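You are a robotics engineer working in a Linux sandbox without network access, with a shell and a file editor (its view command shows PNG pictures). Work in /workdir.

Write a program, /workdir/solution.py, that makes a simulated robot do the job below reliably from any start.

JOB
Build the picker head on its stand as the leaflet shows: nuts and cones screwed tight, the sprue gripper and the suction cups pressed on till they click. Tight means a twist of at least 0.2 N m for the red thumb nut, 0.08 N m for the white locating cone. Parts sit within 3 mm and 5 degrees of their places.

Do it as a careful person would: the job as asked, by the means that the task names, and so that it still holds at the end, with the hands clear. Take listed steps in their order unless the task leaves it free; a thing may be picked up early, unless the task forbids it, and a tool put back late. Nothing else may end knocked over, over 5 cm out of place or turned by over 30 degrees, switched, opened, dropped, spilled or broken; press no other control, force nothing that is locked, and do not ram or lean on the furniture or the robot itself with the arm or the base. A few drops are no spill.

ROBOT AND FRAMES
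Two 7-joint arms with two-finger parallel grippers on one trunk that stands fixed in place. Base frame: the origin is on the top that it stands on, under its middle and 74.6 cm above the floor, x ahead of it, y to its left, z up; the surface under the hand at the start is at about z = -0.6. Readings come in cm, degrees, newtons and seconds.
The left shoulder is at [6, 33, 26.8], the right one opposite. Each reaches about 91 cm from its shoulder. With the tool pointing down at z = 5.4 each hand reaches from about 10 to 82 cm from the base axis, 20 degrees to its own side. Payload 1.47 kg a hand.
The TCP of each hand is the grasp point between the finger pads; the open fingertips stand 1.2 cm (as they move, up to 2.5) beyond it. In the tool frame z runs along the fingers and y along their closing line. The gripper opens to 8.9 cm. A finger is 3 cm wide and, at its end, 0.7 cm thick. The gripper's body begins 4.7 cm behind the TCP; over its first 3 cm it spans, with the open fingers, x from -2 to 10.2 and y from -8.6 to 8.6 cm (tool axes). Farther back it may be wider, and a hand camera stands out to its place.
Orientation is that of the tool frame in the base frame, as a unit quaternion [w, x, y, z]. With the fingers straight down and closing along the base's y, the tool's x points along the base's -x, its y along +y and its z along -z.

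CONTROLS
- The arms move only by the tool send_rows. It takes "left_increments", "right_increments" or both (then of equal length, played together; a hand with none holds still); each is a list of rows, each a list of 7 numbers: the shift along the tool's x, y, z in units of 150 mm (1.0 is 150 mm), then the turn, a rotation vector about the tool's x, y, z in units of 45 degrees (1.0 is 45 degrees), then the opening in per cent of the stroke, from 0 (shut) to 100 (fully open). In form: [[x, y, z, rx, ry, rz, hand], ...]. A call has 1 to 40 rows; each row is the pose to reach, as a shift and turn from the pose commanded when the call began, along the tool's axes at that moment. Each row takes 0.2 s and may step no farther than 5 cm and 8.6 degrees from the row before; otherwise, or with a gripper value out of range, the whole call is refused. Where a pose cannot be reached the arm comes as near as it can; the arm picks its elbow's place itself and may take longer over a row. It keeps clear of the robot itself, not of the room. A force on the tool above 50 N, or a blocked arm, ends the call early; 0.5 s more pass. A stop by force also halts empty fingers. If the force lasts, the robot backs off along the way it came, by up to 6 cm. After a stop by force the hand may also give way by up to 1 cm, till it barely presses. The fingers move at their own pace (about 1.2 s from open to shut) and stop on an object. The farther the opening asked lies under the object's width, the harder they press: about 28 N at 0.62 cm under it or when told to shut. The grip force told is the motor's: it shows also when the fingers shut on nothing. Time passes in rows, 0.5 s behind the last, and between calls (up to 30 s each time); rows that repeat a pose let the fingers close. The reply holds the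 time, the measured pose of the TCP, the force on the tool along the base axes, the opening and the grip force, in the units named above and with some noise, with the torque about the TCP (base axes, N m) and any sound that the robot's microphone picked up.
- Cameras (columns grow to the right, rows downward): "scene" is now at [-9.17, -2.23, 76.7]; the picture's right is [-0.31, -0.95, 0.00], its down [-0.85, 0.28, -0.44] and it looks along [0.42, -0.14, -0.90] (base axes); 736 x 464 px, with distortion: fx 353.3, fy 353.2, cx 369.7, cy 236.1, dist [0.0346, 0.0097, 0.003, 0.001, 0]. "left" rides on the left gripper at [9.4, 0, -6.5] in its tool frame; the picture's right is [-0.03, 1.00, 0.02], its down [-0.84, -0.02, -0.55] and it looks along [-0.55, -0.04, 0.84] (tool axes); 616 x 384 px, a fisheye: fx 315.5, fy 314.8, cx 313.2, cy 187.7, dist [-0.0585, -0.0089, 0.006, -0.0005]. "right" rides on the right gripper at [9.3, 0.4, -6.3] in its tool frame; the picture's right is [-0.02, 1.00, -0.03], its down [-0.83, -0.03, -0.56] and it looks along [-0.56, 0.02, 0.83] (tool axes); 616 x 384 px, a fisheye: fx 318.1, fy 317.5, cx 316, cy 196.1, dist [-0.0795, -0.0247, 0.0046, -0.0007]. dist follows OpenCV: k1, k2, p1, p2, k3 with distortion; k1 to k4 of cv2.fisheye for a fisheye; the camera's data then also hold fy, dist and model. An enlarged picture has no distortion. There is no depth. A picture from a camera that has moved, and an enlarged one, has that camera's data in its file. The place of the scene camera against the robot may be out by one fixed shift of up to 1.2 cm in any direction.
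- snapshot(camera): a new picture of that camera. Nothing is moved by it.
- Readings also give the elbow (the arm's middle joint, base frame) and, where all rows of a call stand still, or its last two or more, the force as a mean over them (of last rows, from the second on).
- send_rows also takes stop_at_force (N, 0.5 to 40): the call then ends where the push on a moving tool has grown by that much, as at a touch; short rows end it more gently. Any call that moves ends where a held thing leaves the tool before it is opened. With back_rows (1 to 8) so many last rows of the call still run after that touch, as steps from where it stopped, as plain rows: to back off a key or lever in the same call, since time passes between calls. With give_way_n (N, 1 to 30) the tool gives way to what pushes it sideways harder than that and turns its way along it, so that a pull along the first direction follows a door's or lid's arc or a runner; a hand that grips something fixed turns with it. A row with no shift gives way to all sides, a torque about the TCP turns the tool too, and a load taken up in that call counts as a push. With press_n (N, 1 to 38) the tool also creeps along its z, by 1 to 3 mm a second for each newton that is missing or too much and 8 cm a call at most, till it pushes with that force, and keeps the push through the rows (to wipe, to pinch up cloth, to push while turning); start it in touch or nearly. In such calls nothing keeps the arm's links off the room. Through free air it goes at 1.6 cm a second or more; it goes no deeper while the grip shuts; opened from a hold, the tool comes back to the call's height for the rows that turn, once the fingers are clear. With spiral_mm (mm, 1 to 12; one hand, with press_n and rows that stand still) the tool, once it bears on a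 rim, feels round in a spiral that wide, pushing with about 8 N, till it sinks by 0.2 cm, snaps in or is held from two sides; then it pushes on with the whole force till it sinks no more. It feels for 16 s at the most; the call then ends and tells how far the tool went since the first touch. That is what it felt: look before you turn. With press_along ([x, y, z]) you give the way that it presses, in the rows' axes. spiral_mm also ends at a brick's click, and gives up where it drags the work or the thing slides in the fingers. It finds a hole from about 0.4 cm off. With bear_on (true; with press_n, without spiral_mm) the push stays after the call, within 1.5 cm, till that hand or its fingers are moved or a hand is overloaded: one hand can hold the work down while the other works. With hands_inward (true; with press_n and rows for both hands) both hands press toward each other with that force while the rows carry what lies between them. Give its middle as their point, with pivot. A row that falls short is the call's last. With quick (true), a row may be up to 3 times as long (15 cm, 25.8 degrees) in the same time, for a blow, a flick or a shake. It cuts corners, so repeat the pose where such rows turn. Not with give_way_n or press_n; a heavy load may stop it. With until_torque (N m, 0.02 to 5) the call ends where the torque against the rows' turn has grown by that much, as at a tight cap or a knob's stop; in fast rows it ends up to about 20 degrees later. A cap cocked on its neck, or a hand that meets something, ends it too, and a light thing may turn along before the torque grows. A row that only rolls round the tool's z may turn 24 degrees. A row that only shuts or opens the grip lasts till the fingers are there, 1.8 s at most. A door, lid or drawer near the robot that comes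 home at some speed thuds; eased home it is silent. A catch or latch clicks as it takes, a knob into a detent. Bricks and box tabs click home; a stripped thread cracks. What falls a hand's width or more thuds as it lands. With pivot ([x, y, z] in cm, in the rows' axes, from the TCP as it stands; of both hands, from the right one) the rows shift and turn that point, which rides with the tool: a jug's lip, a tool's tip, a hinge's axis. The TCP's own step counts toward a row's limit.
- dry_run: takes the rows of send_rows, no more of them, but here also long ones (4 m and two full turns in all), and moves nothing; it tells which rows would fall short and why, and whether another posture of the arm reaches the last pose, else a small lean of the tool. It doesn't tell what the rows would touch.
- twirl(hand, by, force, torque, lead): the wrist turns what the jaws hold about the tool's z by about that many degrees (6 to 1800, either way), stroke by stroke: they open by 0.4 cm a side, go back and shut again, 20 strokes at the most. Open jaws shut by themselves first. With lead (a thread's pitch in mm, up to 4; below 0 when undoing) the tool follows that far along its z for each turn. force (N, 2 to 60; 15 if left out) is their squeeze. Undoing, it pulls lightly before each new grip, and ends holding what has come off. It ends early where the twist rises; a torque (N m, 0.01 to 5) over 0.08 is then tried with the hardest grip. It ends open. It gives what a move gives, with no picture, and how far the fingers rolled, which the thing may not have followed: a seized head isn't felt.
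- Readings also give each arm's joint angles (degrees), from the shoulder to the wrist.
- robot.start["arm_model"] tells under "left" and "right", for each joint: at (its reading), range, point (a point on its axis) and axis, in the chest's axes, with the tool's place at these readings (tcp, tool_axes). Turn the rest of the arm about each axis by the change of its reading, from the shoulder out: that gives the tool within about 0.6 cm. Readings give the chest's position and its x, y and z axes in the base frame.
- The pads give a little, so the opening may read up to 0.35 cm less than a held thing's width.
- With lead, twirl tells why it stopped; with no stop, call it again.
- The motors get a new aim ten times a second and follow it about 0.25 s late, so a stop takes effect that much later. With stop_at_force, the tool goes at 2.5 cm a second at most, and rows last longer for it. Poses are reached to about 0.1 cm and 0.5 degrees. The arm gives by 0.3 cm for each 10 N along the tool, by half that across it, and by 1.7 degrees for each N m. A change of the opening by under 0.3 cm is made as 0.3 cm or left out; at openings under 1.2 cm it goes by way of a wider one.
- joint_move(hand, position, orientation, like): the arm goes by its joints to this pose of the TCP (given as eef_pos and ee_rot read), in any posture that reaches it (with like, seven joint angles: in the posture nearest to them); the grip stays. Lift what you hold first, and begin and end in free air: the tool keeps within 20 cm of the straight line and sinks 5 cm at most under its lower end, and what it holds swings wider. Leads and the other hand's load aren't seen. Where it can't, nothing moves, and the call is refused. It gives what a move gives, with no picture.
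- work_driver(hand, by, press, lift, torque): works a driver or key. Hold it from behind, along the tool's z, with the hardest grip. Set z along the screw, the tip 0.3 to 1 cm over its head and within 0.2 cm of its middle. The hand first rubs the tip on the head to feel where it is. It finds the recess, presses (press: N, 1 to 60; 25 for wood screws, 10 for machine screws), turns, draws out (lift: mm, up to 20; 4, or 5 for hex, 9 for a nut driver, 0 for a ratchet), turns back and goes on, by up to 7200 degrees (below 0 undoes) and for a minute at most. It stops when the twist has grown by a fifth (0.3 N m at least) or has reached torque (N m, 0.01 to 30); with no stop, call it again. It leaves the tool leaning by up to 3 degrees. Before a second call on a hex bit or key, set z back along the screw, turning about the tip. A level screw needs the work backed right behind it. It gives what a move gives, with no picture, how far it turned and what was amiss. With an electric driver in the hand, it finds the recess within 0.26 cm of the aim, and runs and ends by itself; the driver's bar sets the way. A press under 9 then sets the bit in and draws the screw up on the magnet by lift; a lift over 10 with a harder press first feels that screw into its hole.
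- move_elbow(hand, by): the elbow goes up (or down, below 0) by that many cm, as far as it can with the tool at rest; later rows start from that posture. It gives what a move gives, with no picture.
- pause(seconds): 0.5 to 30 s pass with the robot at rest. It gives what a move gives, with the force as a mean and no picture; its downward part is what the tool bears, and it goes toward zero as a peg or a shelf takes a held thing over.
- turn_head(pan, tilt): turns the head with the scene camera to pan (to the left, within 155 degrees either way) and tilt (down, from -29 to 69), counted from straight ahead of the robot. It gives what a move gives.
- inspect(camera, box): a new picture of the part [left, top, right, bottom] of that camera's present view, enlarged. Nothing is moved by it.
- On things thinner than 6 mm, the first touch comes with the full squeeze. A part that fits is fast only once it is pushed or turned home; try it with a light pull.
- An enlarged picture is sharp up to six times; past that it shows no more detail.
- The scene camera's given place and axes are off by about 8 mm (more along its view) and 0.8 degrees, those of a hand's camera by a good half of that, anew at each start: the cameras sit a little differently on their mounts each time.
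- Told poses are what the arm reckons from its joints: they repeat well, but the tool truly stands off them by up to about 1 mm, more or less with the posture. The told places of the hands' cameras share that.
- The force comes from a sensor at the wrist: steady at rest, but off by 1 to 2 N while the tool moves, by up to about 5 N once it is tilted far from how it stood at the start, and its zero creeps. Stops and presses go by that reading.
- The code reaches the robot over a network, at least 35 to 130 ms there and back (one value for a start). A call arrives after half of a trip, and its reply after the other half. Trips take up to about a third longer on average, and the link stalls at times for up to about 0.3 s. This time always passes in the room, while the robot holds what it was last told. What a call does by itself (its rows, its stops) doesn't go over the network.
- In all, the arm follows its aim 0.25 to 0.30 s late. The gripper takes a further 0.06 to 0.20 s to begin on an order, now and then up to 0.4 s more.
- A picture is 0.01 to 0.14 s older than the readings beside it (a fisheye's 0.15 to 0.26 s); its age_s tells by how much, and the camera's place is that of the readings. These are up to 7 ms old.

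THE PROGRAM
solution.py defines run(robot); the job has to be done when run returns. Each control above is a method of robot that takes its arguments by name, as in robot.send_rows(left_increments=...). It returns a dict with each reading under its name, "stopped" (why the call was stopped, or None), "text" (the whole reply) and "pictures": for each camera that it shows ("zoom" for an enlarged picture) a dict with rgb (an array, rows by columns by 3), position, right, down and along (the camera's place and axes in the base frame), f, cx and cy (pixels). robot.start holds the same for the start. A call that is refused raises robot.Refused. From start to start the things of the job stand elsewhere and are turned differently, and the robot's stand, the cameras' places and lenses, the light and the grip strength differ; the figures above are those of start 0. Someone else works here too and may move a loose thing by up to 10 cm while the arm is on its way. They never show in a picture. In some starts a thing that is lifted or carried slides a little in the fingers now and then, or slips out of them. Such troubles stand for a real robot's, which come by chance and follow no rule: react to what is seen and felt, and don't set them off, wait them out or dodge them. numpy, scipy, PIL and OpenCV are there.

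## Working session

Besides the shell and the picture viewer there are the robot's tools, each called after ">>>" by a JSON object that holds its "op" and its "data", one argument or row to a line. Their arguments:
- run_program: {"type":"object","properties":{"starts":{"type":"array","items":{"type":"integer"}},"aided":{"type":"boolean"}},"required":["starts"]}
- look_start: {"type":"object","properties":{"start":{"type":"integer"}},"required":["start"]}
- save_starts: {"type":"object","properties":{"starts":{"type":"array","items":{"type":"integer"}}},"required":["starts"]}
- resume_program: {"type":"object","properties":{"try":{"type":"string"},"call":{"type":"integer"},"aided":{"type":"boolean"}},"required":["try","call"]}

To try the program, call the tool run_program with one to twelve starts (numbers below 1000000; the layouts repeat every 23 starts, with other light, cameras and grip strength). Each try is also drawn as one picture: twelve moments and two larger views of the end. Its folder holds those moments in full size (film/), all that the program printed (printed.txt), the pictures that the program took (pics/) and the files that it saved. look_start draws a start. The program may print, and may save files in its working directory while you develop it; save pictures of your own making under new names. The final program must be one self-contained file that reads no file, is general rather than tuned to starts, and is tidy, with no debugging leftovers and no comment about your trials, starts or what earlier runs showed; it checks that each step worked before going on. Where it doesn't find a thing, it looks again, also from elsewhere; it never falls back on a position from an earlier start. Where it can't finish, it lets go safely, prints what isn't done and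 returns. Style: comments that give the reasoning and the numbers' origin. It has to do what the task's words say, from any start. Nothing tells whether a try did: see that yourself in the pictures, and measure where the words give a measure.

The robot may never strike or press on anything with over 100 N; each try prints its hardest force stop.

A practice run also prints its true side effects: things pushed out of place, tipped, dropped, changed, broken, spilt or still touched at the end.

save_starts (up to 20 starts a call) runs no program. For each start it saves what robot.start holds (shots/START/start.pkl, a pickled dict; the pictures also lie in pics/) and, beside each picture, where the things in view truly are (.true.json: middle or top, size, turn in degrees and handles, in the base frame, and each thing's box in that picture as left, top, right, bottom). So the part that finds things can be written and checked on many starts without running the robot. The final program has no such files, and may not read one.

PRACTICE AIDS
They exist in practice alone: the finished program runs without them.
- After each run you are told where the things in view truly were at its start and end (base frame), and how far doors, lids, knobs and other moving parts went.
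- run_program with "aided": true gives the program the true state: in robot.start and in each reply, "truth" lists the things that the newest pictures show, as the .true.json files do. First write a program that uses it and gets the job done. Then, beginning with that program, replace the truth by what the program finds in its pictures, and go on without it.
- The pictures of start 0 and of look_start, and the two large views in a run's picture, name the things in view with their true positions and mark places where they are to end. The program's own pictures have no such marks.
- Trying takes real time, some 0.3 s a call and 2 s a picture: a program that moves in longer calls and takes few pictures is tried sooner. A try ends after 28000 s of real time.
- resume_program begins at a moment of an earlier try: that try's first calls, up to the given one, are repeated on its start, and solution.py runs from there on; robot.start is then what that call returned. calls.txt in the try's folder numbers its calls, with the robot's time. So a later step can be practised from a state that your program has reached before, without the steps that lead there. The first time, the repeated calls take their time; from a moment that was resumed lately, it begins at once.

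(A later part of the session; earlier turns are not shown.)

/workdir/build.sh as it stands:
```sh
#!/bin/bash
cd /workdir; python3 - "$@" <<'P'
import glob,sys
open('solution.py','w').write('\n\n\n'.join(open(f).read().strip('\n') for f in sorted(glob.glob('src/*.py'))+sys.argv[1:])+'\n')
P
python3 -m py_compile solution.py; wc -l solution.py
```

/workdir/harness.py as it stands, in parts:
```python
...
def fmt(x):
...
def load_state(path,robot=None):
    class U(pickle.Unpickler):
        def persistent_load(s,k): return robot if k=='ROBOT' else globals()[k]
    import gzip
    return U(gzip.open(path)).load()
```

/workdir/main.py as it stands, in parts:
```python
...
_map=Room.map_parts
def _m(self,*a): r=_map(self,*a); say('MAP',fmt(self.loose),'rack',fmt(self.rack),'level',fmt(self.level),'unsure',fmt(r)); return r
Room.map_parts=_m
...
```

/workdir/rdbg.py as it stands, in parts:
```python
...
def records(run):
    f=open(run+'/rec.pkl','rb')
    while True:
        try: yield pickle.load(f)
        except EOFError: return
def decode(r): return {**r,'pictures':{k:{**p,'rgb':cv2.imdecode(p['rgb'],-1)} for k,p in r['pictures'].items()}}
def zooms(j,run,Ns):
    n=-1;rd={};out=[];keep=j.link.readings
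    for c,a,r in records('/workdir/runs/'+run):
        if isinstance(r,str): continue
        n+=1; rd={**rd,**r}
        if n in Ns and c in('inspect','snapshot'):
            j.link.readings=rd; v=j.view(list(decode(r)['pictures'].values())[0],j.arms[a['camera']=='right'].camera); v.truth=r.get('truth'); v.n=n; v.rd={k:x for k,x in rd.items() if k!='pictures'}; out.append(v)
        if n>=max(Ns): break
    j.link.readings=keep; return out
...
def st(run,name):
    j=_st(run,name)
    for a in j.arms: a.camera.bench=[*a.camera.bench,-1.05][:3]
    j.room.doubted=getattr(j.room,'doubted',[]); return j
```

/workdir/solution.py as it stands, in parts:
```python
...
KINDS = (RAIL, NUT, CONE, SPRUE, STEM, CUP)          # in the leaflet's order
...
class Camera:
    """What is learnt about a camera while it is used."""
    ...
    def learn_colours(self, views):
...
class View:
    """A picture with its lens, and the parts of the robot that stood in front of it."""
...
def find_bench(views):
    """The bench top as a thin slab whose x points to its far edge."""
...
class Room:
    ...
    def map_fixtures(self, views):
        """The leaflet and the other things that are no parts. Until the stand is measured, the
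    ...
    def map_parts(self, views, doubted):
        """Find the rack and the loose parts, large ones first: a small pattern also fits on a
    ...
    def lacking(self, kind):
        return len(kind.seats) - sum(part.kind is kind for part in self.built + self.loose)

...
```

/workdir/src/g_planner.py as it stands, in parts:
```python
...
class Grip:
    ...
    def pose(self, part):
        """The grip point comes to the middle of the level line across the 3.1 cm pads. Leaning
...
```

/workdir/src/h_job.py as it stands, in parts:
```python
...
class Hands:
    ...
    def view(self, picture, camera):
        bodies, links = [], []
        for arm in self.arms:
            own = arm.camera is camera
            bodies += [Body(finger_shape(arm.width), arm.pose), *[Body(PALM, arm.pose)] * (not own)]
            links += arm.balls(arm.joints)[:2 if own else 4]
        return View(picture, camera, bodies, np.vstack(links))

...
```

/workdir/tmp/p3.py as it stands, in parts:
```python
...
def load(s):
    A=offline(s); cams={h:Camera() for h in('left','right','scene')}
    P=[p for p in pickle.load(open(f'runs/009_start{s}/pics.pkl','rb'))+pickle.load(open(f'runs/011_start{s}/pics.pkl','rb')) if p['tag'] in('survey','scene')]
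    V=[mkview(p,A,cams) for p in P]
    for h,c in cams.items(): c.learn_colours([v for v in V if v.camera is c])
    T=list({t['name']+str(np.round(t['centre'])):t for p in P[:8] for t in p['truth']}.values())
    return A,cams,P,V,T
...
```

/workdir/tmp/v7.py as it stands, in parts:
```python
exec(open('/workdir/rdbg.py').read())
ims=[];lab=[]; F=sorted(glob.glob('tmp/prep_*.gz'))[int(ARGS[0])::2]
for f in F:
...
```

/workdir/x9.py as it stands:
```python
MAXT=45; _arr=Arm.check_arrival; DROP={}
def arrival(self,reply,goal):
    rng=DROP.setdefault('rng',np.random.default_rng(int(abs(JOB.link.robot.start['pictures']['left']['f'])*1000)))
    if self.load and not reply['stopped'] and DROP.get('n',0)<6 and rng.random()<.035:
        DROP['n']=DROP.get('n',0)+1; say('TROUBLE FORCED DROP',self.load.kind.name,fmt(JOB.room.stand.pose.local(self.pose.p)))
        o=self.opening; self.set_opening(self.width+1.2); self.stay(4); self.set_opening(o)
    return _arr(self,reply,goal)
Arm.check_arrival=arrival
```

```bash
cd /workdir; sleep 30; cat /tmp/bash_jobs.1000/72a79909abfb/stdout | tail -1; sed -i 's/^def _m(self,\*a): r=_map(self,\*a);/def _m(self,*a): r=_map(self,*a);/' main.py; cat > tmp/w3.py <<'E'
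exec(open('/workdir/rdbg.py').read())
j=load_state('tmp/prep_021_start25.gz'); room=j.room; room.doubted=[]
for a in j.arms: a.camera.learn_colours([v for v in j.V[:8] if v.camera is a.camera])
room.map_fixtures(j.V); print(fmt(room.rack),fmt(room.loose),(room.clutter.heights>0).sum()); print(fmt(room.map_parts(j.V[:8])),[room.lacking(k) for k in KINDS])
for s in(0,2,9):
    P=pickle.load(open(f'runs/011_start{s}/pics.pkl','rb')); P=[p for p in (P if isinstance(P,list) else P.values())][:3]; P=[p.get('pictures',{'scene':p})['scene'] if isinstance(p,dict) else p for p in P]
    cam=Camera(); V=[View(p,cam) for p in P]; cam.learn_colours(V); b=find_bench(V); print(fmt(b),b.shape.half,pickle.load(open('tmp/layouts.pkl','rb'))[s]['bench'])
E
python3 tmp/w3.py; ./build.sh harness.py main.py x9.py; rm -rf tmp/src_v023; cp -r src tmp/src_v023; python3 -m pyflakes solution.py 2>/dev/null | head
```

```text
100 built 15 188s 746 11 0 
body@[15.73 -6.59 -0.64]y38.7k1.059 (rail@[42.19 48.04 0.42]/0 rail@[47.37 27.45 0.42]/0 gripper@[32.43 -22.30 0.42]/90 cone@[32.74 8.49 0.42]/90 cone@[20.40 38.49 0.42]/90 stem@[-7.77 7.45 1.85]/0 stem@[20.20 10.14 1.85]/0 stem@[23.16 -29.60 1.85]/0 stem@[11.61 11.96 1.85]/0 nut@[21.96 28.24 0.21]/0 nut@[30.81 24.55 0.21]/0 cup@[21.24 5.03 0.65]/0 cup@[18.01 24.44 0.65]/0 cup@[34.10 21.10 0.65]/0 cup@[13.34 0.82 0.65]/0) 322
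() [0, 0, 0, 0, 0, 0]
2663 solution.pyTraceback (most recent call last):
  File "/workdir/tmp/w3.py", line 7, in <module>
    cam=Camera(); V=[View(p,cam) for p in P]; cam.learn_colours(V); b=find_bench(V); print(fmt(b),b.shape.half,pickle.load(open('tmp/layouts.pkl','rb'))[s]['bench'])
                     ~~~~^^^^^^^
  File "/workdir/src/c_vision.py", line 47, in __init__
    self.rgb = np.ascontiguousarray(picture["rgb"], np.uint8)
                                    ~~~~~~~^^^^^^^
KeyError: 'rgb'
```

```bash
cd /workdir; cat > tmp/w3.py <<'E'
exec(open('/workdir/rdbg.py').read())
for f in sorted(glob.glob('tmp/prep_*.gz'))[int(ARGS[0])::2]:
    run=f[9:-3]; j=st(run,'f0'); cam=Camera(); V=[]; rd={}
    for c,a,r in records('runs/'+run):
        rd={**rd,**r}; j.link.readings=rd
        if c=='snapshot': V.append(j.view(decode(r)['pictures']['scene'],cam))
        if len(V)==3: break
    cam.learn_colours(V); b=find_bench(V); o=j.room.bench
    far=lambda b:b.pose(b.shape.half*[1,-1,0])
    print(run.replace('_start','/'),fmt(cam.bench[2]),(far(b)-far(o))[:2].round(1),fmt(2*b.shape.half[:2]),end=' | ')
E
(python3 tmp/w3.py 0 & python3 tmp/w3.py 1; wait)
```

```text
017/1 -1.27 [-0.1  0. ] [78.92 137.52] | 017/5 -1.27 [0. 0.] [78.00 137.00] | 017/7 -1.20 [-0.1 -0.1] [79.30 140.20] | 017/9 -1.23 [-0.1  1. ] [82.11 140.63] | 019/11 -1.11 [-0.3  0.9] [79.16 136.82] | 019/26 -1.19 [0.  0.3] [80.29 138.71] | 019/4 -1.10 [0.3 0.3] [82.22 141.76] | 019/52 -1.16 [-0.1  0.2] [82.01 141.39] | 021/25 -1.09 [0.1 0.1] [80.23 139.50] | 021/28 -1.34 [-1.  0.] [80.00 143.00] | 021/31 -1.17 [-0.5  0.2] [78.91 138.91] | 021/33 -1.32 [-0.4 -0.1] [81.72 141.18] | 022/24 -1.32 [-0.1  0.1] [80.17 138.80] | 022/29 -1.18 [-0.1  0.1] [81.80 143.10] | 022/31 -1.17 [-0.4  0.2] [79.25 139.14] |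 022/7 -1.20 [-0.1 -0.1] [79.30 140.20] | 017/0 -1.26 [-0.5 -0.3] [80.91 141.23] | 017/3 -1.15 [0.1 0.4] [81.28 139.83] | 017/6 -1.19 [-0.3  0. ] [82.61 143.85] | 017/8 -1.29 [-0.4 -0.1] [81.96 142.81] | 019/10 -1.22 [-0.3 -0. ] [80.23 138.27] | 019/2 -1.19 [-0.3  0.8] [80.61 140.71] | 019/30 -1.23 [0.  0.2] [80.47 138.96] | 019/48 -1.21 [0.1 0.1] [80.67 141.47] | 021/23 -1.13 [-0.3  0. ] [78.97 138.65] | 021/27 -1.28 [-0.8 -0.4] [79.69 141.14] | 021/29 -1.18 [-0.2  0.1] [81.92 143.08] | 021/32 -1.27 [-0.1  0. ] [80.81 140.42] | 022/23 -1.13 [-0.7 -0.5] [78.96 138.67] | 022/25 -1.09 [-0.2  0.2] [80.67 139.46] | 022/3 -1.15 [-0.1  0.1] [81.25 139.98] | 022/34 -1.00 [-0.1  0.2] [80.49 139.93] | 
```

>>> {"op": "run_program", "data": {
  "starts": [23,25,31,7,34,27,28,32],
  "aided": true
}}

```text
start 23: the program ran to its end; ended at 3789 s after 2049 calls; force stops 0; side effects: none; picture: runs/023_start23/film.png
truly, at the start (base frame, cm): aluminium rail middle [12.2, -12.2, 0.4], turned -62.0 degrees; aluminium rail middle [39.9, 1.8, 0.4], turned 99.0 degrees; brass cup stem middle [44.2, -32.7, 1.7], turned 104.0 degrees; brass cup stem middle [25.2, -52.1, 1.7], turned -31.0 degrees; brass cup stem middle [26.0, -38.4, 1.7], turned 128.0 degrees; brass cup stem middle [38.0, -29.2, 1.7], turned 24.0 degrees; red thumb nut middle [25.7, -26.3, 0.2], turned 30.0 degrees; white locating cone middle [37.6, -18.0, 0.4], turned 56.0 degrees; red thumb nut middle [16.0, -46.4, 0.2], turned 168.0 degrees; white locating cone middle [31.0, -2.9, 0.4], turned 62.0 degrees; blue suction cup middle [22.6, 14.0, 0.6], turned 105.0 degrees; blue suction cup middle [31.7, -28.3, 0.6], turned 29.0 degrees; blue suction cup middle [21.8, -8.9, 0.6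], turned -5.0 degrees; blue suction cup middle [29.4, -42.8, 0.6], turned -91.0 degrees; sprue gripper middle [37.3, -56.9, 0.4], turned -48.0 degrees; leaflet middle [58.9, -7.8, 13.4], turned -96.0 degrees
truly, at the end (base frame, cm): aluminium rail middle [23.0, -18.7, 4.8], turned -92.0 degrees; aluminium rail middle [32.6, -19.1, 4.8], turned -92.0 degrees; brass cup stem middle [22.7, -26.1, 5.7], turned -74.0 degrees; brass cup stem middle [32.9, -11.6, 5.7], turned 44.0 degrees; brass cup stem middle [23.2, -11.2, 5.7], turned 112.0 degrees; brass cup stem middle [32.3, -26.5, 5.7], turned -141.0 degrees; red thumb nut middle [32.6, -19.0, 6.6], turned 42.0 degrees; white locating cone middle [28.0, -14.4, 7.1], turned -20.0 degrees; red thumb nut middle [23.0, -18.7, 6.6], turned 79.0 degrees; white locating cone middle [27.6, -23.3, 7.1], turned -81.0 degrees; blue suction cup middle [32.3, -26.5, 8.4], turned 119.0 degrees; blue suction cup middle [23.2, -11.2, 8.4], turned -73.0 degrees; blue suction cup middle [32.9, -11.6, 8.4], turned -20.0 degrees; blue suction cup middle [22.7, -26.1, 8.4], turned -42.0 degrees; sprue gripper middle [27.8, -18.8, 6.4], turned -92.0 degrees; leaflet middle [58.9, -7.8, 13.4], turned -96.0 degrees
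Trying again: the locating cone left the fingers.
Trying again: the fingers met something on the way to the rail.
Trying again: the rail left the fingers.
Trying again: the locating cone left the fingers.
Trying again: the locating cone left the fingers.
Trying again: the sprue gripper left the fingers.
Trying again: the sprue gripper is not where it was.
Trying again: the sprue gripper is not where it was.
Trying again: the sprue gripper left the fingers.
Trying again: the suction cup left the fingers.
Trying again: the suction cup left the fingers.
Trying again: the suction cup needs another grip.
The picker head is built.

start 25: the program ran to its end; ended at 3240 s after 1545 calls; force stops 0; side effects: none; picture: runs/023_start25/film.png
truly, at the start (base frame, cm): aluminium rail middle [47.3, 27.4, 0.4], turned -140.0 degrees; aluminium rail middle [42.3, 47.9, 0.4], turned 133.0 degrees; brass cup stem middle [20.2, 10.1, 1.9], turned -63.0 degrees; brass cup stem middle [23.1, -29.6, 1.9], turned 74.0 degrees; brass cup stem middle [11.6, 11.9, 1.9], turned 176.0 degrees; brass cup stem middle [-7.7, 7.5, 1.9], turned -104.0 degrees; red thumb nut middle [21.9, 28.1, 0.2], turned -113.0 degrees; white locating cone middle [32.8, 8.5, 0.4], turned 45.0 degrees; red thumb nut middle [30.9, 24.5, 0.2], turned -30.0 degrees; white locating cone middle [20.5, 38.3, 0.4], turned 63.0 degrees; blue suction cup middle [13.4, 0.8, 0.7], turned -146.0 degrees; blue suction cup middle [34.1, 21.1, 0.7], turned -60.0 degrees; blue suction cup middle [18.0, 24.4, 0.7], turned 174.0 degrees; blue suction cup middle [21.3, 5.0, 0.7], turned 5.0 degrees; sprue gripper middle [32.4, -22.3, 0.4], turned 170.0 degrees; leaflet middle [53.6, 0.2, 13.1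], turned -131.0 degrees
truly, at the end (base frame, cm): aluminium rail middle [22.4, 18.1, 5.1], turned -135.0 degrees; aluminium rail middle [29.6, 11.0, 5.1], turned -134.0 degrees; brass cup stem middle [27.9, 23.6, 6.1], turned -8.0 degrees; brass cup stem middle [16.9, 12.5, 6.1], turned -110.0 degrees; brass cup stem middle [24.1, 5.4, 6.1], turned 36.0 degrees; brass cup stem middle [35.1, 16.6, 6.1], turned 3.0 degrees; red thumb nut middle [29.6, 11.0, 7.0], turned 136.0 degrees; white locating cone middle [22.7, 11.2, 7.5], turned 150.0 degrees; red thumb nut middle [22.4, 18.1, 7.0], turned 90.0 degrees; white locating cone middle [29.2, 17.8, 7.5], turned 3.0 degrees; blue suction cup middle [16.9, 12.5, 8.9], turned -100.0 degrees; blue suction cup middle [35.1, 16.6, 8.9], turned 74.0 degrees; blue suction cup middle [27.9, 23.6, 8.9], turned -117.0 degrees; blue suction cup middle [24.1, 5.4, 8.9], turned -68.0 degrees; sprue gripper middle [26.0, 14.5, 6.8], turned -135.0 degrees; leaflet middle [53.6, 0.2, 13.1], turned -131.0 degrees
Trying again: the suction cup left the fingers.
Trying again: the locating cone left the fingers.
Trying again: there is no clear way for the left arm.
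Trying again: the sprue gripper left the fingers.
Trying again: the cup stem left the fingers.
Trying again: the cup stem left the fingers.
Trying again: the cup stem left the fingers.
Trying again: the cup stem left the fingers.
The picker head is built.

start 31: the program ran to its end; ended at 2620 s after 1356 calls; force stops 0; side effects: none; picture: runs/023_start31/film.png
truly, at the start (base frame, cm): aluminium rail middle [30.9, 1.8, 0.7], turned 47.0 degrees; aluminium rail middle [37.2, 19.7, 0.7], turned -56.0 degrees; brass cup stem middle [37.3, -12.4, 2.1], turned 31.0 degrees; brass cup stem middle [22.6, -49.3, 2.1], turned 54.0 degrees; brass cup stem middle [40.1, -33.3, 2.1], turned -81.0 degrees; brass cup stem middle [26.0, -57.3, 2.1], turned 54.0 degrees; red thumb nut middle [13.2, -22.7, 0.5], turned -156.0 degrees; white locating cone middle [35.1, -17.7, 0.7], turned -52.0 degrees; red thumb nut middle [24.3, -13.0, 0.5], turned -147.0 degrees; white locating cone middle [12.0, -13.0, 0.7], turned -152.0 degrees; blue suction cup middle [16.5, -30.0, 1.0], turned 65.0 degrees; blue suction cup middle [19.7, 14.5, 1.0], turned -81.0 degrees; blue suction cup middle [30.1, -31.7, 1.0], turned 114.0 degrees; blue suction cup middle [4.0, -48.7, 1.0], turned 166.0 degrees; sprue gripper middle [26.7, -41.9, 0.7], turned 173.0 degrees; leaflet middle [55.2, -12.7, 12.7], turned -87.0 degrees
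truly, at the end (base frame, cm): aluminium rail middle [28.7, -21.3, 5.3], turned 85.0 degrees; aluminium rail middle [18.7, -20.5, 5.3], turned -94.0 degrees; brass cup stem middle [28.0, -29.0, 6.3], turned -120.0 degrees; brass cup stem middle [19.3, -12.8, 6.3], turned 157.0 degrees; brass cup stem middle [29.3, -13.6, 6.3], turned -81.0 degrees; brass cup stem middle [18.2, -28.2, 6.3], turned 133.0 degrees; red thumb nut middle [18.7, -20.5, 7.2], turned -9.0 degrees; white locating cone middle [23.4, -25.5, 7.7], turned -110.0 degrees; red thumb nut middle [28.7, -21.3, 7.2], turned -89.0 degrees; white locating cone middle [24.1, -16.4, 7.7], turned 168.0 degrees; blue suction cup middle [28.0, -29.0, 9.1], turned -144.0 degrees; blue suction cup middle [18.2, -28.2, 9.1], turned -36.0 degrees; blue suction cup middle [29.3, -13.6, 9.1], turned 145.0 degrees; blue suction cup middle [19.3, -12.8, 9.1], turned -60.0 degrees; sprue gripper middle [23.7, -20.9, 7.0], turned 85.0 degrees; leaflet middle [55.2, -12.7, 12.7], turned -87.0 degrees
Trying again: the locating cone left the fingers.
Trying again: the sprue gripper left the fingers.
Trying again: the left arm was held up.
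Trying again: the cup stem left the fingers.
Trying again: the left arm was held up.
Trying again: the cup stem left the fingers.
Trying again: the cup stem does not go onto its seat.
The picker head is built.

start 7: the program ran to its end; ended at 2579 s after 1323 calls; force stops 0; side effects: none; picture: runs/023_start7/film.png
truly, at the start (base frame, cm): aluminium rail middle [30.5, 4.9, 0.3], turned -101.0 degrees; aluminium rail middle [25.2, -11.2, 0.3], turned -2.0 degrees; brass cup stem middle [30.6, -32.9, 1.7], turned -12.0 degrees; brass cup stem middle [39.4, -28.3, 1.7], turned 140.0 degrees; brass cup stem middle [32.8, -51.6, 1.7], turned -174.0 degrees; brass cup stem middle [19.5, -42.4, 1.7], turned 172.0 degrees; red thumb nut middle [35.8, -43.7, 0.1], turned 107.0 degrees; white locating cone middle [39.6, 0.1, 0.3], turned 18.0 degrees; red thumb nut middle [24.2, -62.9, 0.1], turned -102.0 degrees; white locating cone middle [23.7, -3.3, 0.3], turned -124.0 degrees; blue suction cup middle [21.8, -49.5, 0.6], turned -166.0 degrees; blue suction cup middle [41.6, -18.6, 0.6], turned -125.0 degrees; blue suction cup middle [17.9, 21.9, 0.6], turned 65.0 degrees; blue suction cup middle [43.0, -26.2, 0.6], turned -178.0 degrees; sprue gripper middle [30.6, -64.7, 0.3], turned -89.0 degrees; leaflet middle [59.1, -23.4, 13.4], turned -87.0 degrees
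truly, at the end (base frame, cm): 
Trying again: the thumb nut left the fingers.
Trying again: the locating cone left the fingers.
Trying again: the suction cup left the fingers.
Trying again: the suction cup needs another grip.
Trying again: the suction cup left the fingers.
Trying again: the suction cup needs another grip.
The picker head is built.

start 34: the program ran to its end; ended at 2751 s after 1416 calls; force stops 0; side effects: none; picture: runs/023_start34/film.png
truly, at the start (base frame, cm): aluminium rail middle [43.4, 9.5, 0.2], turned 147.0 degrees; aluminium rail middle [14.0, 9.6, 0.2], turned -89.0 degrees; brass cup stem middle [27.0, -8.4, 1.5], turned 50.0 degrees; brass cup stem middle [32.9, -27.7, 1.5], turned 14.0 degrees; brass cup stem middle [31.5, -31.0, 1.5], turned 49.0 degrees; brass cup stem middle [34.3, -34.5, 1.5], turned -103.0 degrees; red thumb nut middle [24.4, -32.5, 0.0], turned -168.0 degrees; white locating cone middle [22.8, 7.4, 0.2], turned 59.0 degrees; red thumb nut middle [29.9, -39.6, 0.0], turned -126.0 degrees; white locating cone middle [23.6, -45.3, 0.2], turned 75.0 degrees; blue suction cup middle [32.7, -47.9, 0.4], turned -94.0 degrees; blue suction cup middle [28.7, 13.9, 0.4], turned 177.0 degrees; blue suction cup middle [13.0, -10.2, 0.4], turned 167.0 degrees; blue suction cup middle [43.6, -54.3, 0.4], turned 23.0 degrees; sprue gripper middle [16.7, 27.9, 0.2], turned -171.0 degrees; stem rack middle [42.1, -41.9, 0.6], turned -108.0 degrees
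truly, at the end (base frame, cm): aluminium rail middle [22.8, -18.2, 4.5], turned 93.0 degrees; aluminium rail middle [32.1, -17.7, 4.5], turned 93.0 degrees; brass cup stem middle [23.2, -25.4, 5.4], turned 171.0 degrees; brass cup stem middle [22.4, -11.1, 5.4], turned -125.0 degrees; brass cup stem middle [32.5, -24.9, 5.4], turned -86.0 degrees; brass cup stem middle [31.7, -10.5, 5.4], turned -10.0 degrees; red thumb nut middle [22.8, -18.2, 6.2], turned 129.0 degrees; white locating cone middle [27.7, -22.2, 6.7], turned 118.0 degrees; red thumb nut middle [32.1, -17.7, 6.2], turned 7.0 degrees; white locating cone middle [27.2, -13.7, 6.7], turned 154.0 degrees; blue suction cup middle [31.7, -10.5, 8.0], turned -34.0 degrees; blue suction cup middle [22.4, -11.1, 8.0], turned 47.0 degrees; blue suction cup middle [32.5, -24.9, 8.0], turned 70.0 degrees; blue suction cup middle [23.2, -25.4, 8.0], turned 112.0 degrees; sprue gripper middle [27.4, -18.0, 6.0], turned 93.0 degrees
Trying again: the rail left the fingers.
Trying again: the rail left the fingers.
Trying again: the rail left the fingers.
Trying again: the cup stem left the fingers.
Trying again: the suction cup left the fingers.
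Trying again: the suction cup left the fingers.
Trying again: the suction cup left the fingers.
The picker head is built.

start 27: the program ran to its end; ended at 2282 s after 1142 calls; force stops 0; side effects: none; picture: runs/023_start27/film.png
truly, at the start (base frame, cm): aluminium rail middle [27.5, -4.0, 0.9], turned 35.0 degrees; aluminium rail middle [21.2, 12.6, 0.9], turned 51.0 degrees; brass cup stem middle [28.0, -21.9, 2.2], turned 94.0 degrees; brass cup stem middle [37.4, -44.6, 2.2], turned -149.0 degrees; brass cup stem middle [15.4, -22.1, 2.2], turned -125.0 degrees; brass cup stem middle [5.0, -42.9, 2.2], turned -94.0 degrees; red thumb nut middle [22.5, -26.0, 0.7], turned 165.0 degrees; white locating cone middle [47.6, 6.7, 0.9], turned 34.0 degrees; red thumb nut middle [29.4, -13.6, 0.7], turned -88.0 degrees; white locating cone middle [5.7, 15.0, 0.9], turned -47.0 degrees; blue suction cup middle [5.8, -21.1, 1.1], turned 84.0 degrees; blue suction cup middle [29.5, 13.7, 1.1], turned -180.0 degrees; blue suction cup middle [23.5, -43.4, 1.1], turned -178.0 degrees; blue suction cup middle [28.0, -59.9, 1.1], turned 137.0 degrees; sprue gripper middle [10.8, -42.3, 0.9], turned -168.0 degrees; leaflet middle [52.3, -27.0, 14.1], turned -90.0 degrees
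truly, at the end (base frame, cm): aluminium rail middle [24.4, -16.6, 5.0], turned 85.0 degrees; aluminium rail middle [15.5, -15.8, 5.0], turned 85.0 degrees; brass cup stem middle [15.0, -22.6, 5.8], turned 140.0 degrees; brass cup stem middle [23.8, -23.4, 5.8], turned -6.0 degrees; brass cup stem middle [16.2, -9.0, 5.8], turned -64.0 degrees; red thumb nut middle [15.5, -15.8, 6.6], turned -50.0 degrees; white locating cone middle [20.3, -12.2, 7.1], turned 7.0 degrees; red thumb nut middle [24.4, -16.6, 6.6], turned 115.0 degrees; white locating cone middle [19.6, -20.3, 7.1], turned 34.0 degrees; blue suction cup middle [15.0, -22.6, 8.3], turned 71.0 degrees; blue suction cup middle [23.8, -23.4, 8.3], turned 0.0 degrees; blue suction cup middle [16.2, -9.0, 8.3], turned 137.0 degrees; blue suction cup middle [24.9, -9.8, 8.3], turned 113.0 degrees; sprue gripper middle [20.0, -16.2, 6.5], turned 85.0 degrees; stem rack middle [31.7, -36.8, 1.8], turned -103.0 degrees; leaflet middle [52.3, -27.0, 14.1], turned -90.0 degrees
Trying again: the fingers did not get the locating cone.
Trying again: the sprue gripper has swung in the fingers.
Trying again: the suction cup left the fingers.
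The picker head is built.

start 28: the program ran to its end; ended at 2127 s after 1126 calls; force stops 0; side effects: none; picture: runs/023_start28/film.png
truly, at the start (base frame, cm): aluminium rail middle [41.4, 17.8, 0.5], turned -99.0 degrees; aluminium rail middle [20.3, 17.9, 0.5], turned -75.0 degrees; brass cup stem middle [40.0, -21.9, 2.0], turned -10.0 degrees; brass cup stem middle [48.9, -46.5, 2.0], turned -177.0 degrees; brass cup stem middle [37.1, -17.1, 2.0], turned -79.0 degrees; brass cup stem middle [24.8, -49.4, 2.0], turned -27.0 degrees; red thumb nut middle [32.9, -62.4, 0.3], turned -152.0 degrees; white locating cone middle [38.7, -1.2, 0.5], turned -100.0 degrees; red thumb nut middle [14.1, -24.1, 0.3], turned 126.0 degrees; white locating cone middle [11.7, -16.1, 0.5], turned -14.0 degrees; blue suction cup middle [28.6, -6.9, 0.8], turned 20.0 degrees; blue suction cup middle [22.6, -33.9, 0.8], turned 155.0 degrees; blue suction cup middle [39.0, -10.0, 0.8], turned 55.0 degrees; blue suction cup middle [29.0, -39.4, 0.8], turned -50.0 degrees; sprue gripper middle [16.3, -42.0, 0.5], turned 178.0 degrees; leaflet middle [59.1, -17.3, 12.8], turned -99.0 degrees
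truly, at the end (base frame, cm): aluminium rail middle [32.0, -18.2, 5.2], turned -89.0 degrees; aluminium rail middle [21.7, -18.3, 5.2], turned -90.0 degrees; brass cup stem middle [32.0, -26.1, 6.2], turned -25.0 degrees; brass cup stem middle [31.9, -10.3, 6.2], turned 79.0 degrees; brass cup stem middle [21.7, -26.2, 6.2], turned -19.0 degrees; brass cup stem middle [21.7, -10.4, 6.2], turned -58.0 degrees; red thumb nut middle [21.7, -18.3, 7.1], turned 106.0 degrees; white locating cone middle [26.9, -23.0, 7.7], turned -126.0 degrees; red thumb nut middle [32.0, -18.3, 7.1], turned -37.0 degrees; white locating cone middle [26.8, -13.6, 7.7], turned -174.0 degrees; blue suction cup middle [21.7, -10.4, 9.1], turned 6.0 degrees; blue suction cup middle [21.7, -26.2, 9.1], turned -25.0 degrees; blue suction cup middle [32.0, -26.1, 9.1], turned 175.0 degrees; blue suction cup middle [31.9, -10.3, 9.1], turned -123.0 degrees; sprue gripper middle [26.8, -18.3, 6.9], turned -89.0 degrees; leaflet middle [59.1, -17.3, 12.8], turned -99.0 degrees
Trying again: the locating cone left the fingers.
Trying again: the sprue gripper left the fingers.
Trying again: the right arm was held up.
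The picker head is built.

start 32: the program ran to its end; ended at 3112 s after 1634 calls; force stops 0; side effects: none; picture: runs/023_start32/film.png
truly, at the start (base frame, cm): aluminium rail middle [37.4, -7.0, 0.4], turned -70.0 degrees; aluminium rail middle [36.7, 19.0, 0.4], turned -101.0 degrees; brass cup stem middle [6.0, -54.9, 1.8], turned 142.0 degrees; brass cup stem middle [17.3, -50.6, 1.8], turned -132.0 degrees; brass cup stem middle [24.6, -36.2, 1.8], turned -85.0 degrees; brass cup stem middle [25.4, -50.2, 1.8], turned -81.0 degrees; red thumb nut middle [41.3, -29.1, 0.2], turned 61.0 degrees; white locating cone middle [10.0, -21.5, 0.4], turned 99.0 degrees; red thumb nut middle [16.7, -37.5, 0.2], turned 138.0 degrees; white locating cone middle [32.6, -28.4, 0.4], turned -107.0 degrees; blue suction cup middle [23.3, -42.9, 0.7], turned -4.0 degrees; blue suction cup middle [9.8, 14.4, 0.7], turned -73.0 degrees; blue suction cup middle [47.4, -46.0, 0.7], turned 5.0 degrees; blue suction cup middle [15.9, -31.5, 0.7], turned -116.0 degrees; sprue gripper middle [6.9, 7.2, 0.4], turned 83.0 degrees; leaflet middle [56.7, -16.2, 13.6], turned -92.0 degrees
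truly, at the end (base frame, cm): aluminium rail middle [29.0, -20.8, 4.9], turned -91.0 degrees; aluminium rail middle [19.2, -20.6, 4.9], turned -92.0 degrees; brass cup stem middle [19.4, -13.0, 5.9], turned 111.0 degrees; brass cup stem middle [19.0, -28.2, 5.9], turned -36.0 degrees; brass cup stem middle [28.9, -28.4, 5.9], turned -122.0 degrees; brass cup stem middle [29.2, -13.3, 5.9], turned -23.0 degrees; red thumb nut middle [29.0, -20.9, 6.8], turned -173.0 degrees; white locating cone middle [24.0, -25.2, 7.3], turned -26.0 degrees; red thumb nut middle [19.2, -20.6, 6.8], turned 53.0 degrees; white locating cone middle [24.2, -16.2, 7.3], turned -107.0 degrees; blue suction cup middle [19.4, -13.0, 8.7], turned 132.0 degrees; blue suction cup middle [19.0, -28.2, 8.7], turned 107.0 degrees; blue suction cup middle [29.2, -13.3, 8.7], turned 35.0 degrees; blue suction cup middle [28.9, -28.4, 8.7], turned -147.0 degrees; sprue gripper middle [24.1, -20.7, 6.6], turned -92.0 degrees; leaflet middle [56.7, -16.2, 13.6], turned -92.0 degrees
Trying again: the thumb nut left the fingers.
Trying again: the right arm would come too near itself.
Trying again: the right arm would come too near itself.
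Trying again: the right arm would come too near itself.
Trying again: the fingers did not get the thumb nut.
Trying again: the thumb nut needs another grip.
Trying again: the thumb nut needs another grip.
Trying again: the thumb nut left the fingers.
Trying again: the locating cone left the fingers.
Trying again: the locating cone left the fingers.
Trying again: the locating cone left the fingers.
Trying again: the sprue gripper left the fingers.
Trying again: the cup stem left the fingers.
Trying again: the cup stem left the fingers.
Trying again: the suction cup needs another grip.
The picker head is built.
```

```bash
cd /workdir; diff -rq src tmp/src_v023; for s in 31 27 28 32; do python3 lg.py 023_start$s | grep -v "left the fingers\|thud" | cut -c1-170; done
```

```text
## 023_start31
444 . REFUSED joint_move left [34.91785261084268 2.0209730347646584 6.7307537709810035] the robot refused: it found no way there; nothing moved
450 TROUBLE FORCED DROP locating cone [22.87 -2.46 5.81]
577 TROUBLE FORCED DROP sprue gripper [21.79 -2.64 6.10]
788 . REFUSED joint_move left [18.205554798911912 -28.327617401025176 18.6104249435366] the robot refused: it found no way there; nothing moved
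789 ! approach TROUBLE the left arm was held up
801 TROUBLE FORCED DROP cup stem [38.97 -13.98 14.08]
814 . REFUSED joint_move left [18.215870937598766 -28.31763977277363 18.61042486248244] the robot refused: it found no way there; nothing moved
815 ! approach TROUBLE the left arm was held up
883 TROUBLE FORCED DROP cup stem [-7.75 4.98 9.85]
993 ! insert TROUBLE the cup stem does not go onto its seat
fills [89, 207, 237, 281, 333, 415, 542, 700, 732, 896, 966, 1046, 1108, 1166, 1256] spirals 8 end 1353
## 023_start27
407 ! pick TROUBLE the fingers did not get the locating cone
558 ! put_down TROUBLE the sprue gripper has swung in the fingers
718 . REFUSED joint_move left [28.213003663041107 -21.91834566366336 16.860033014898438] the robot refused: it found no way there; nothing moved
988 TROUBLE FORCED DROP suction cup [6.86 -4.46 14.02]
fills [135, 186, 215, 258, 308, 389, 534, 666, 703, 737, 776, 840, 899, 966, 1026] spirals 4 end 1141
## 023_start28
86 . REFUSED joint_move right [34.28341398994487 -4.704870616076612 39.999999795222436] the robot refused: it found no way there; nothing moved
92 . REFUSED joint_move left [27.102416867900644 -18.106342152890065 12.188299034706944] the robot refused: it found no way there; nothing moved
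422 TROUBLE FORCED DROP locating cone [23.63 2.56 5.66]
621 TROUBLE FORCED DROP sprue gripper [21.46 7.71 5.73]
923 . REFUSED joint_move right [40.640410206261606 -12.988949229257372 39.99999979522244] the robot refused: it found no way there; nothing moved
924 ! approach TROUBLE the right arm was held up
925 . REFUSED joint_move right [40.640410206261606 -12.988949229257372 39.99999979522244] the robot refused: it found no way there; nothing moved
fills [106, 161, 200, 253, 304, 379, 565, 722, 751, 788, 826, 858, 919, 978, 1034] spirals 7 end 1122
## 023_start32
254 TROUBLE FORCED DROP thumb nut [-9.68 -1.03 10.37]
303 . REFUSED joint_move right [26.214382018279366 -36.09005014922124 7.947536538071343] the robot refused: it found no way there; nothing moved
305 ! approach TROUBLE the right arm would come too near itself
305 . REFUSED joint_move right [26.214382018279366 -36.09005014922124 7.947536538071343] the robot refused: it found no way there; nothing moved
307 ! approach TROUBLE the right arm would come too near itself
307 . REFUSED joint_move right [26.214382018279366 -36.09005014922124 7.947536538071343] the robot refused: it found no way there; nothing moved
309 ! approach TROUBLE the right arm would come too near itself
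324 ! pick TROUBLE the fingers did not get the thumb nut
361 ! pick TROUBLE the thumb nut needs another grip
389 ! pick TROUBLE the thumb nut needs another grip
407 . 407 887.1 rows L 3 [34.30 -0.39 6.05] F [-0.1 0.2 0.1] w 1.56 0.1 STOP: the held thing left the tool
517 . REFUSED joint_move left [30.350412839863782 -13.73798805487731 12.02151541517081] the robot refused: it found no way there; nothing moved
518 . REFUSED joint_move left [31.145958853267842 1.722448806544854 14.633361152646376] the robot refused: it found no way there; nothing moved
631 TROUBLE FORCED DROP locating cone [21.28 -15.37 0.97]
693 TROUBLE FORCED DROP locating cone [18.13 -14.57 5.41]
780 . REFUSED joint_move left [37.04938016772926 3.3130689062941343 5.195271092185319] the robot refused: it found no way there; nothing moved
781 . REFUSED joint_move left [35.20500837676711 7.577217676125741 9.674971987647506] the robot refused: it found no way there; nothing moved
809 TROUBLE FORCED DROP locating cone [4.45 -0.01 8.60]
886 TROUBLE FORCED DROP sprue gripper [22.38 -5.25 6.68]
954 . REFUSED joint_move right [27.423637454915564 6.696605468217641 11.073465657557454] the robot refused: it found no way there; nothing moved
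1054 TROUBLE FORCED DROP cup stem [26.63 -4.37 8.01]
1143 . 1143 2377.5 rows R 3 [17.65 -51.05 11.41] F [0.6 -0.3 -1.5] w 0.84 0.1 STOP: the held thing left the tool
1531 ! pick TROUBLE the suction cup needs another grip
fills [102, 158, 190, 236, 501, 579, 836, 1025, 1131, 1249, 1286, 1320, 1370, 1457, 1518] spirals 6 end 1626
```

View /workdir/runs/023_start7/film.png

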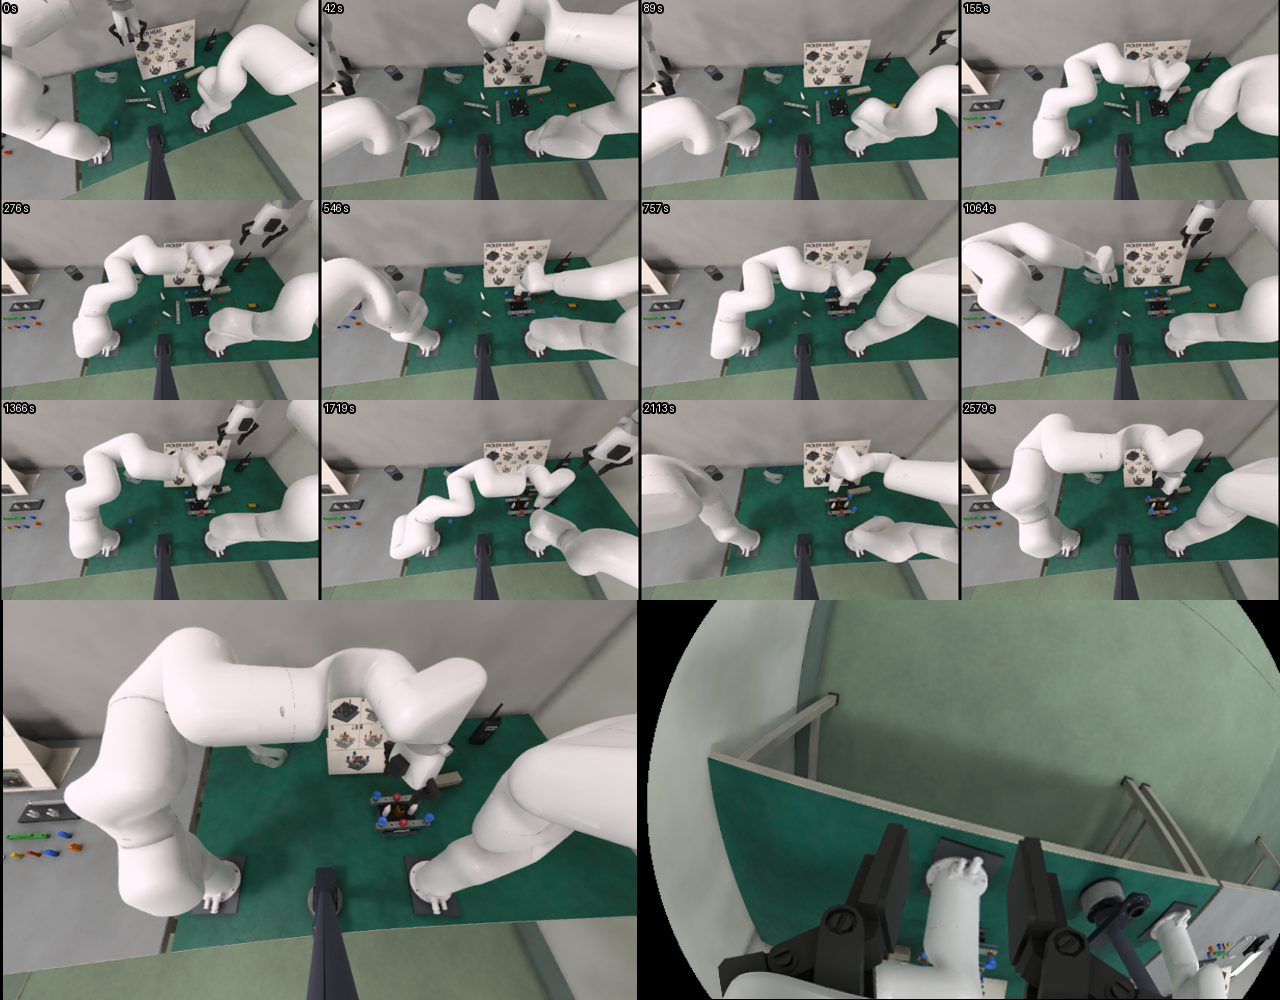

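```bash
cd /workdir && wc -l src/*.py && cat build.sh
```

```text
   335 src/a_geometry.py
   188 src/b_shapes.py
   273 src/c_vision.py
   243 src/d_arm.py
   300 src/e_finding.py
   148 src/f_room.py
   439 src/g_planner.py
   600 src/h_job.py
  2526 total
#!/bin/bash
cd /workdir; python3 - "$@" <<'P'
import glob,sys
open('solution.py','w').write('\n\n\n'.join(open(f).read().strip('\n') for f in sorted(glob.glob('src/*.py'))+sys.argv[1:])+'\n')
P
python3 -m py_compile solution.py; wc -l solution.py
```

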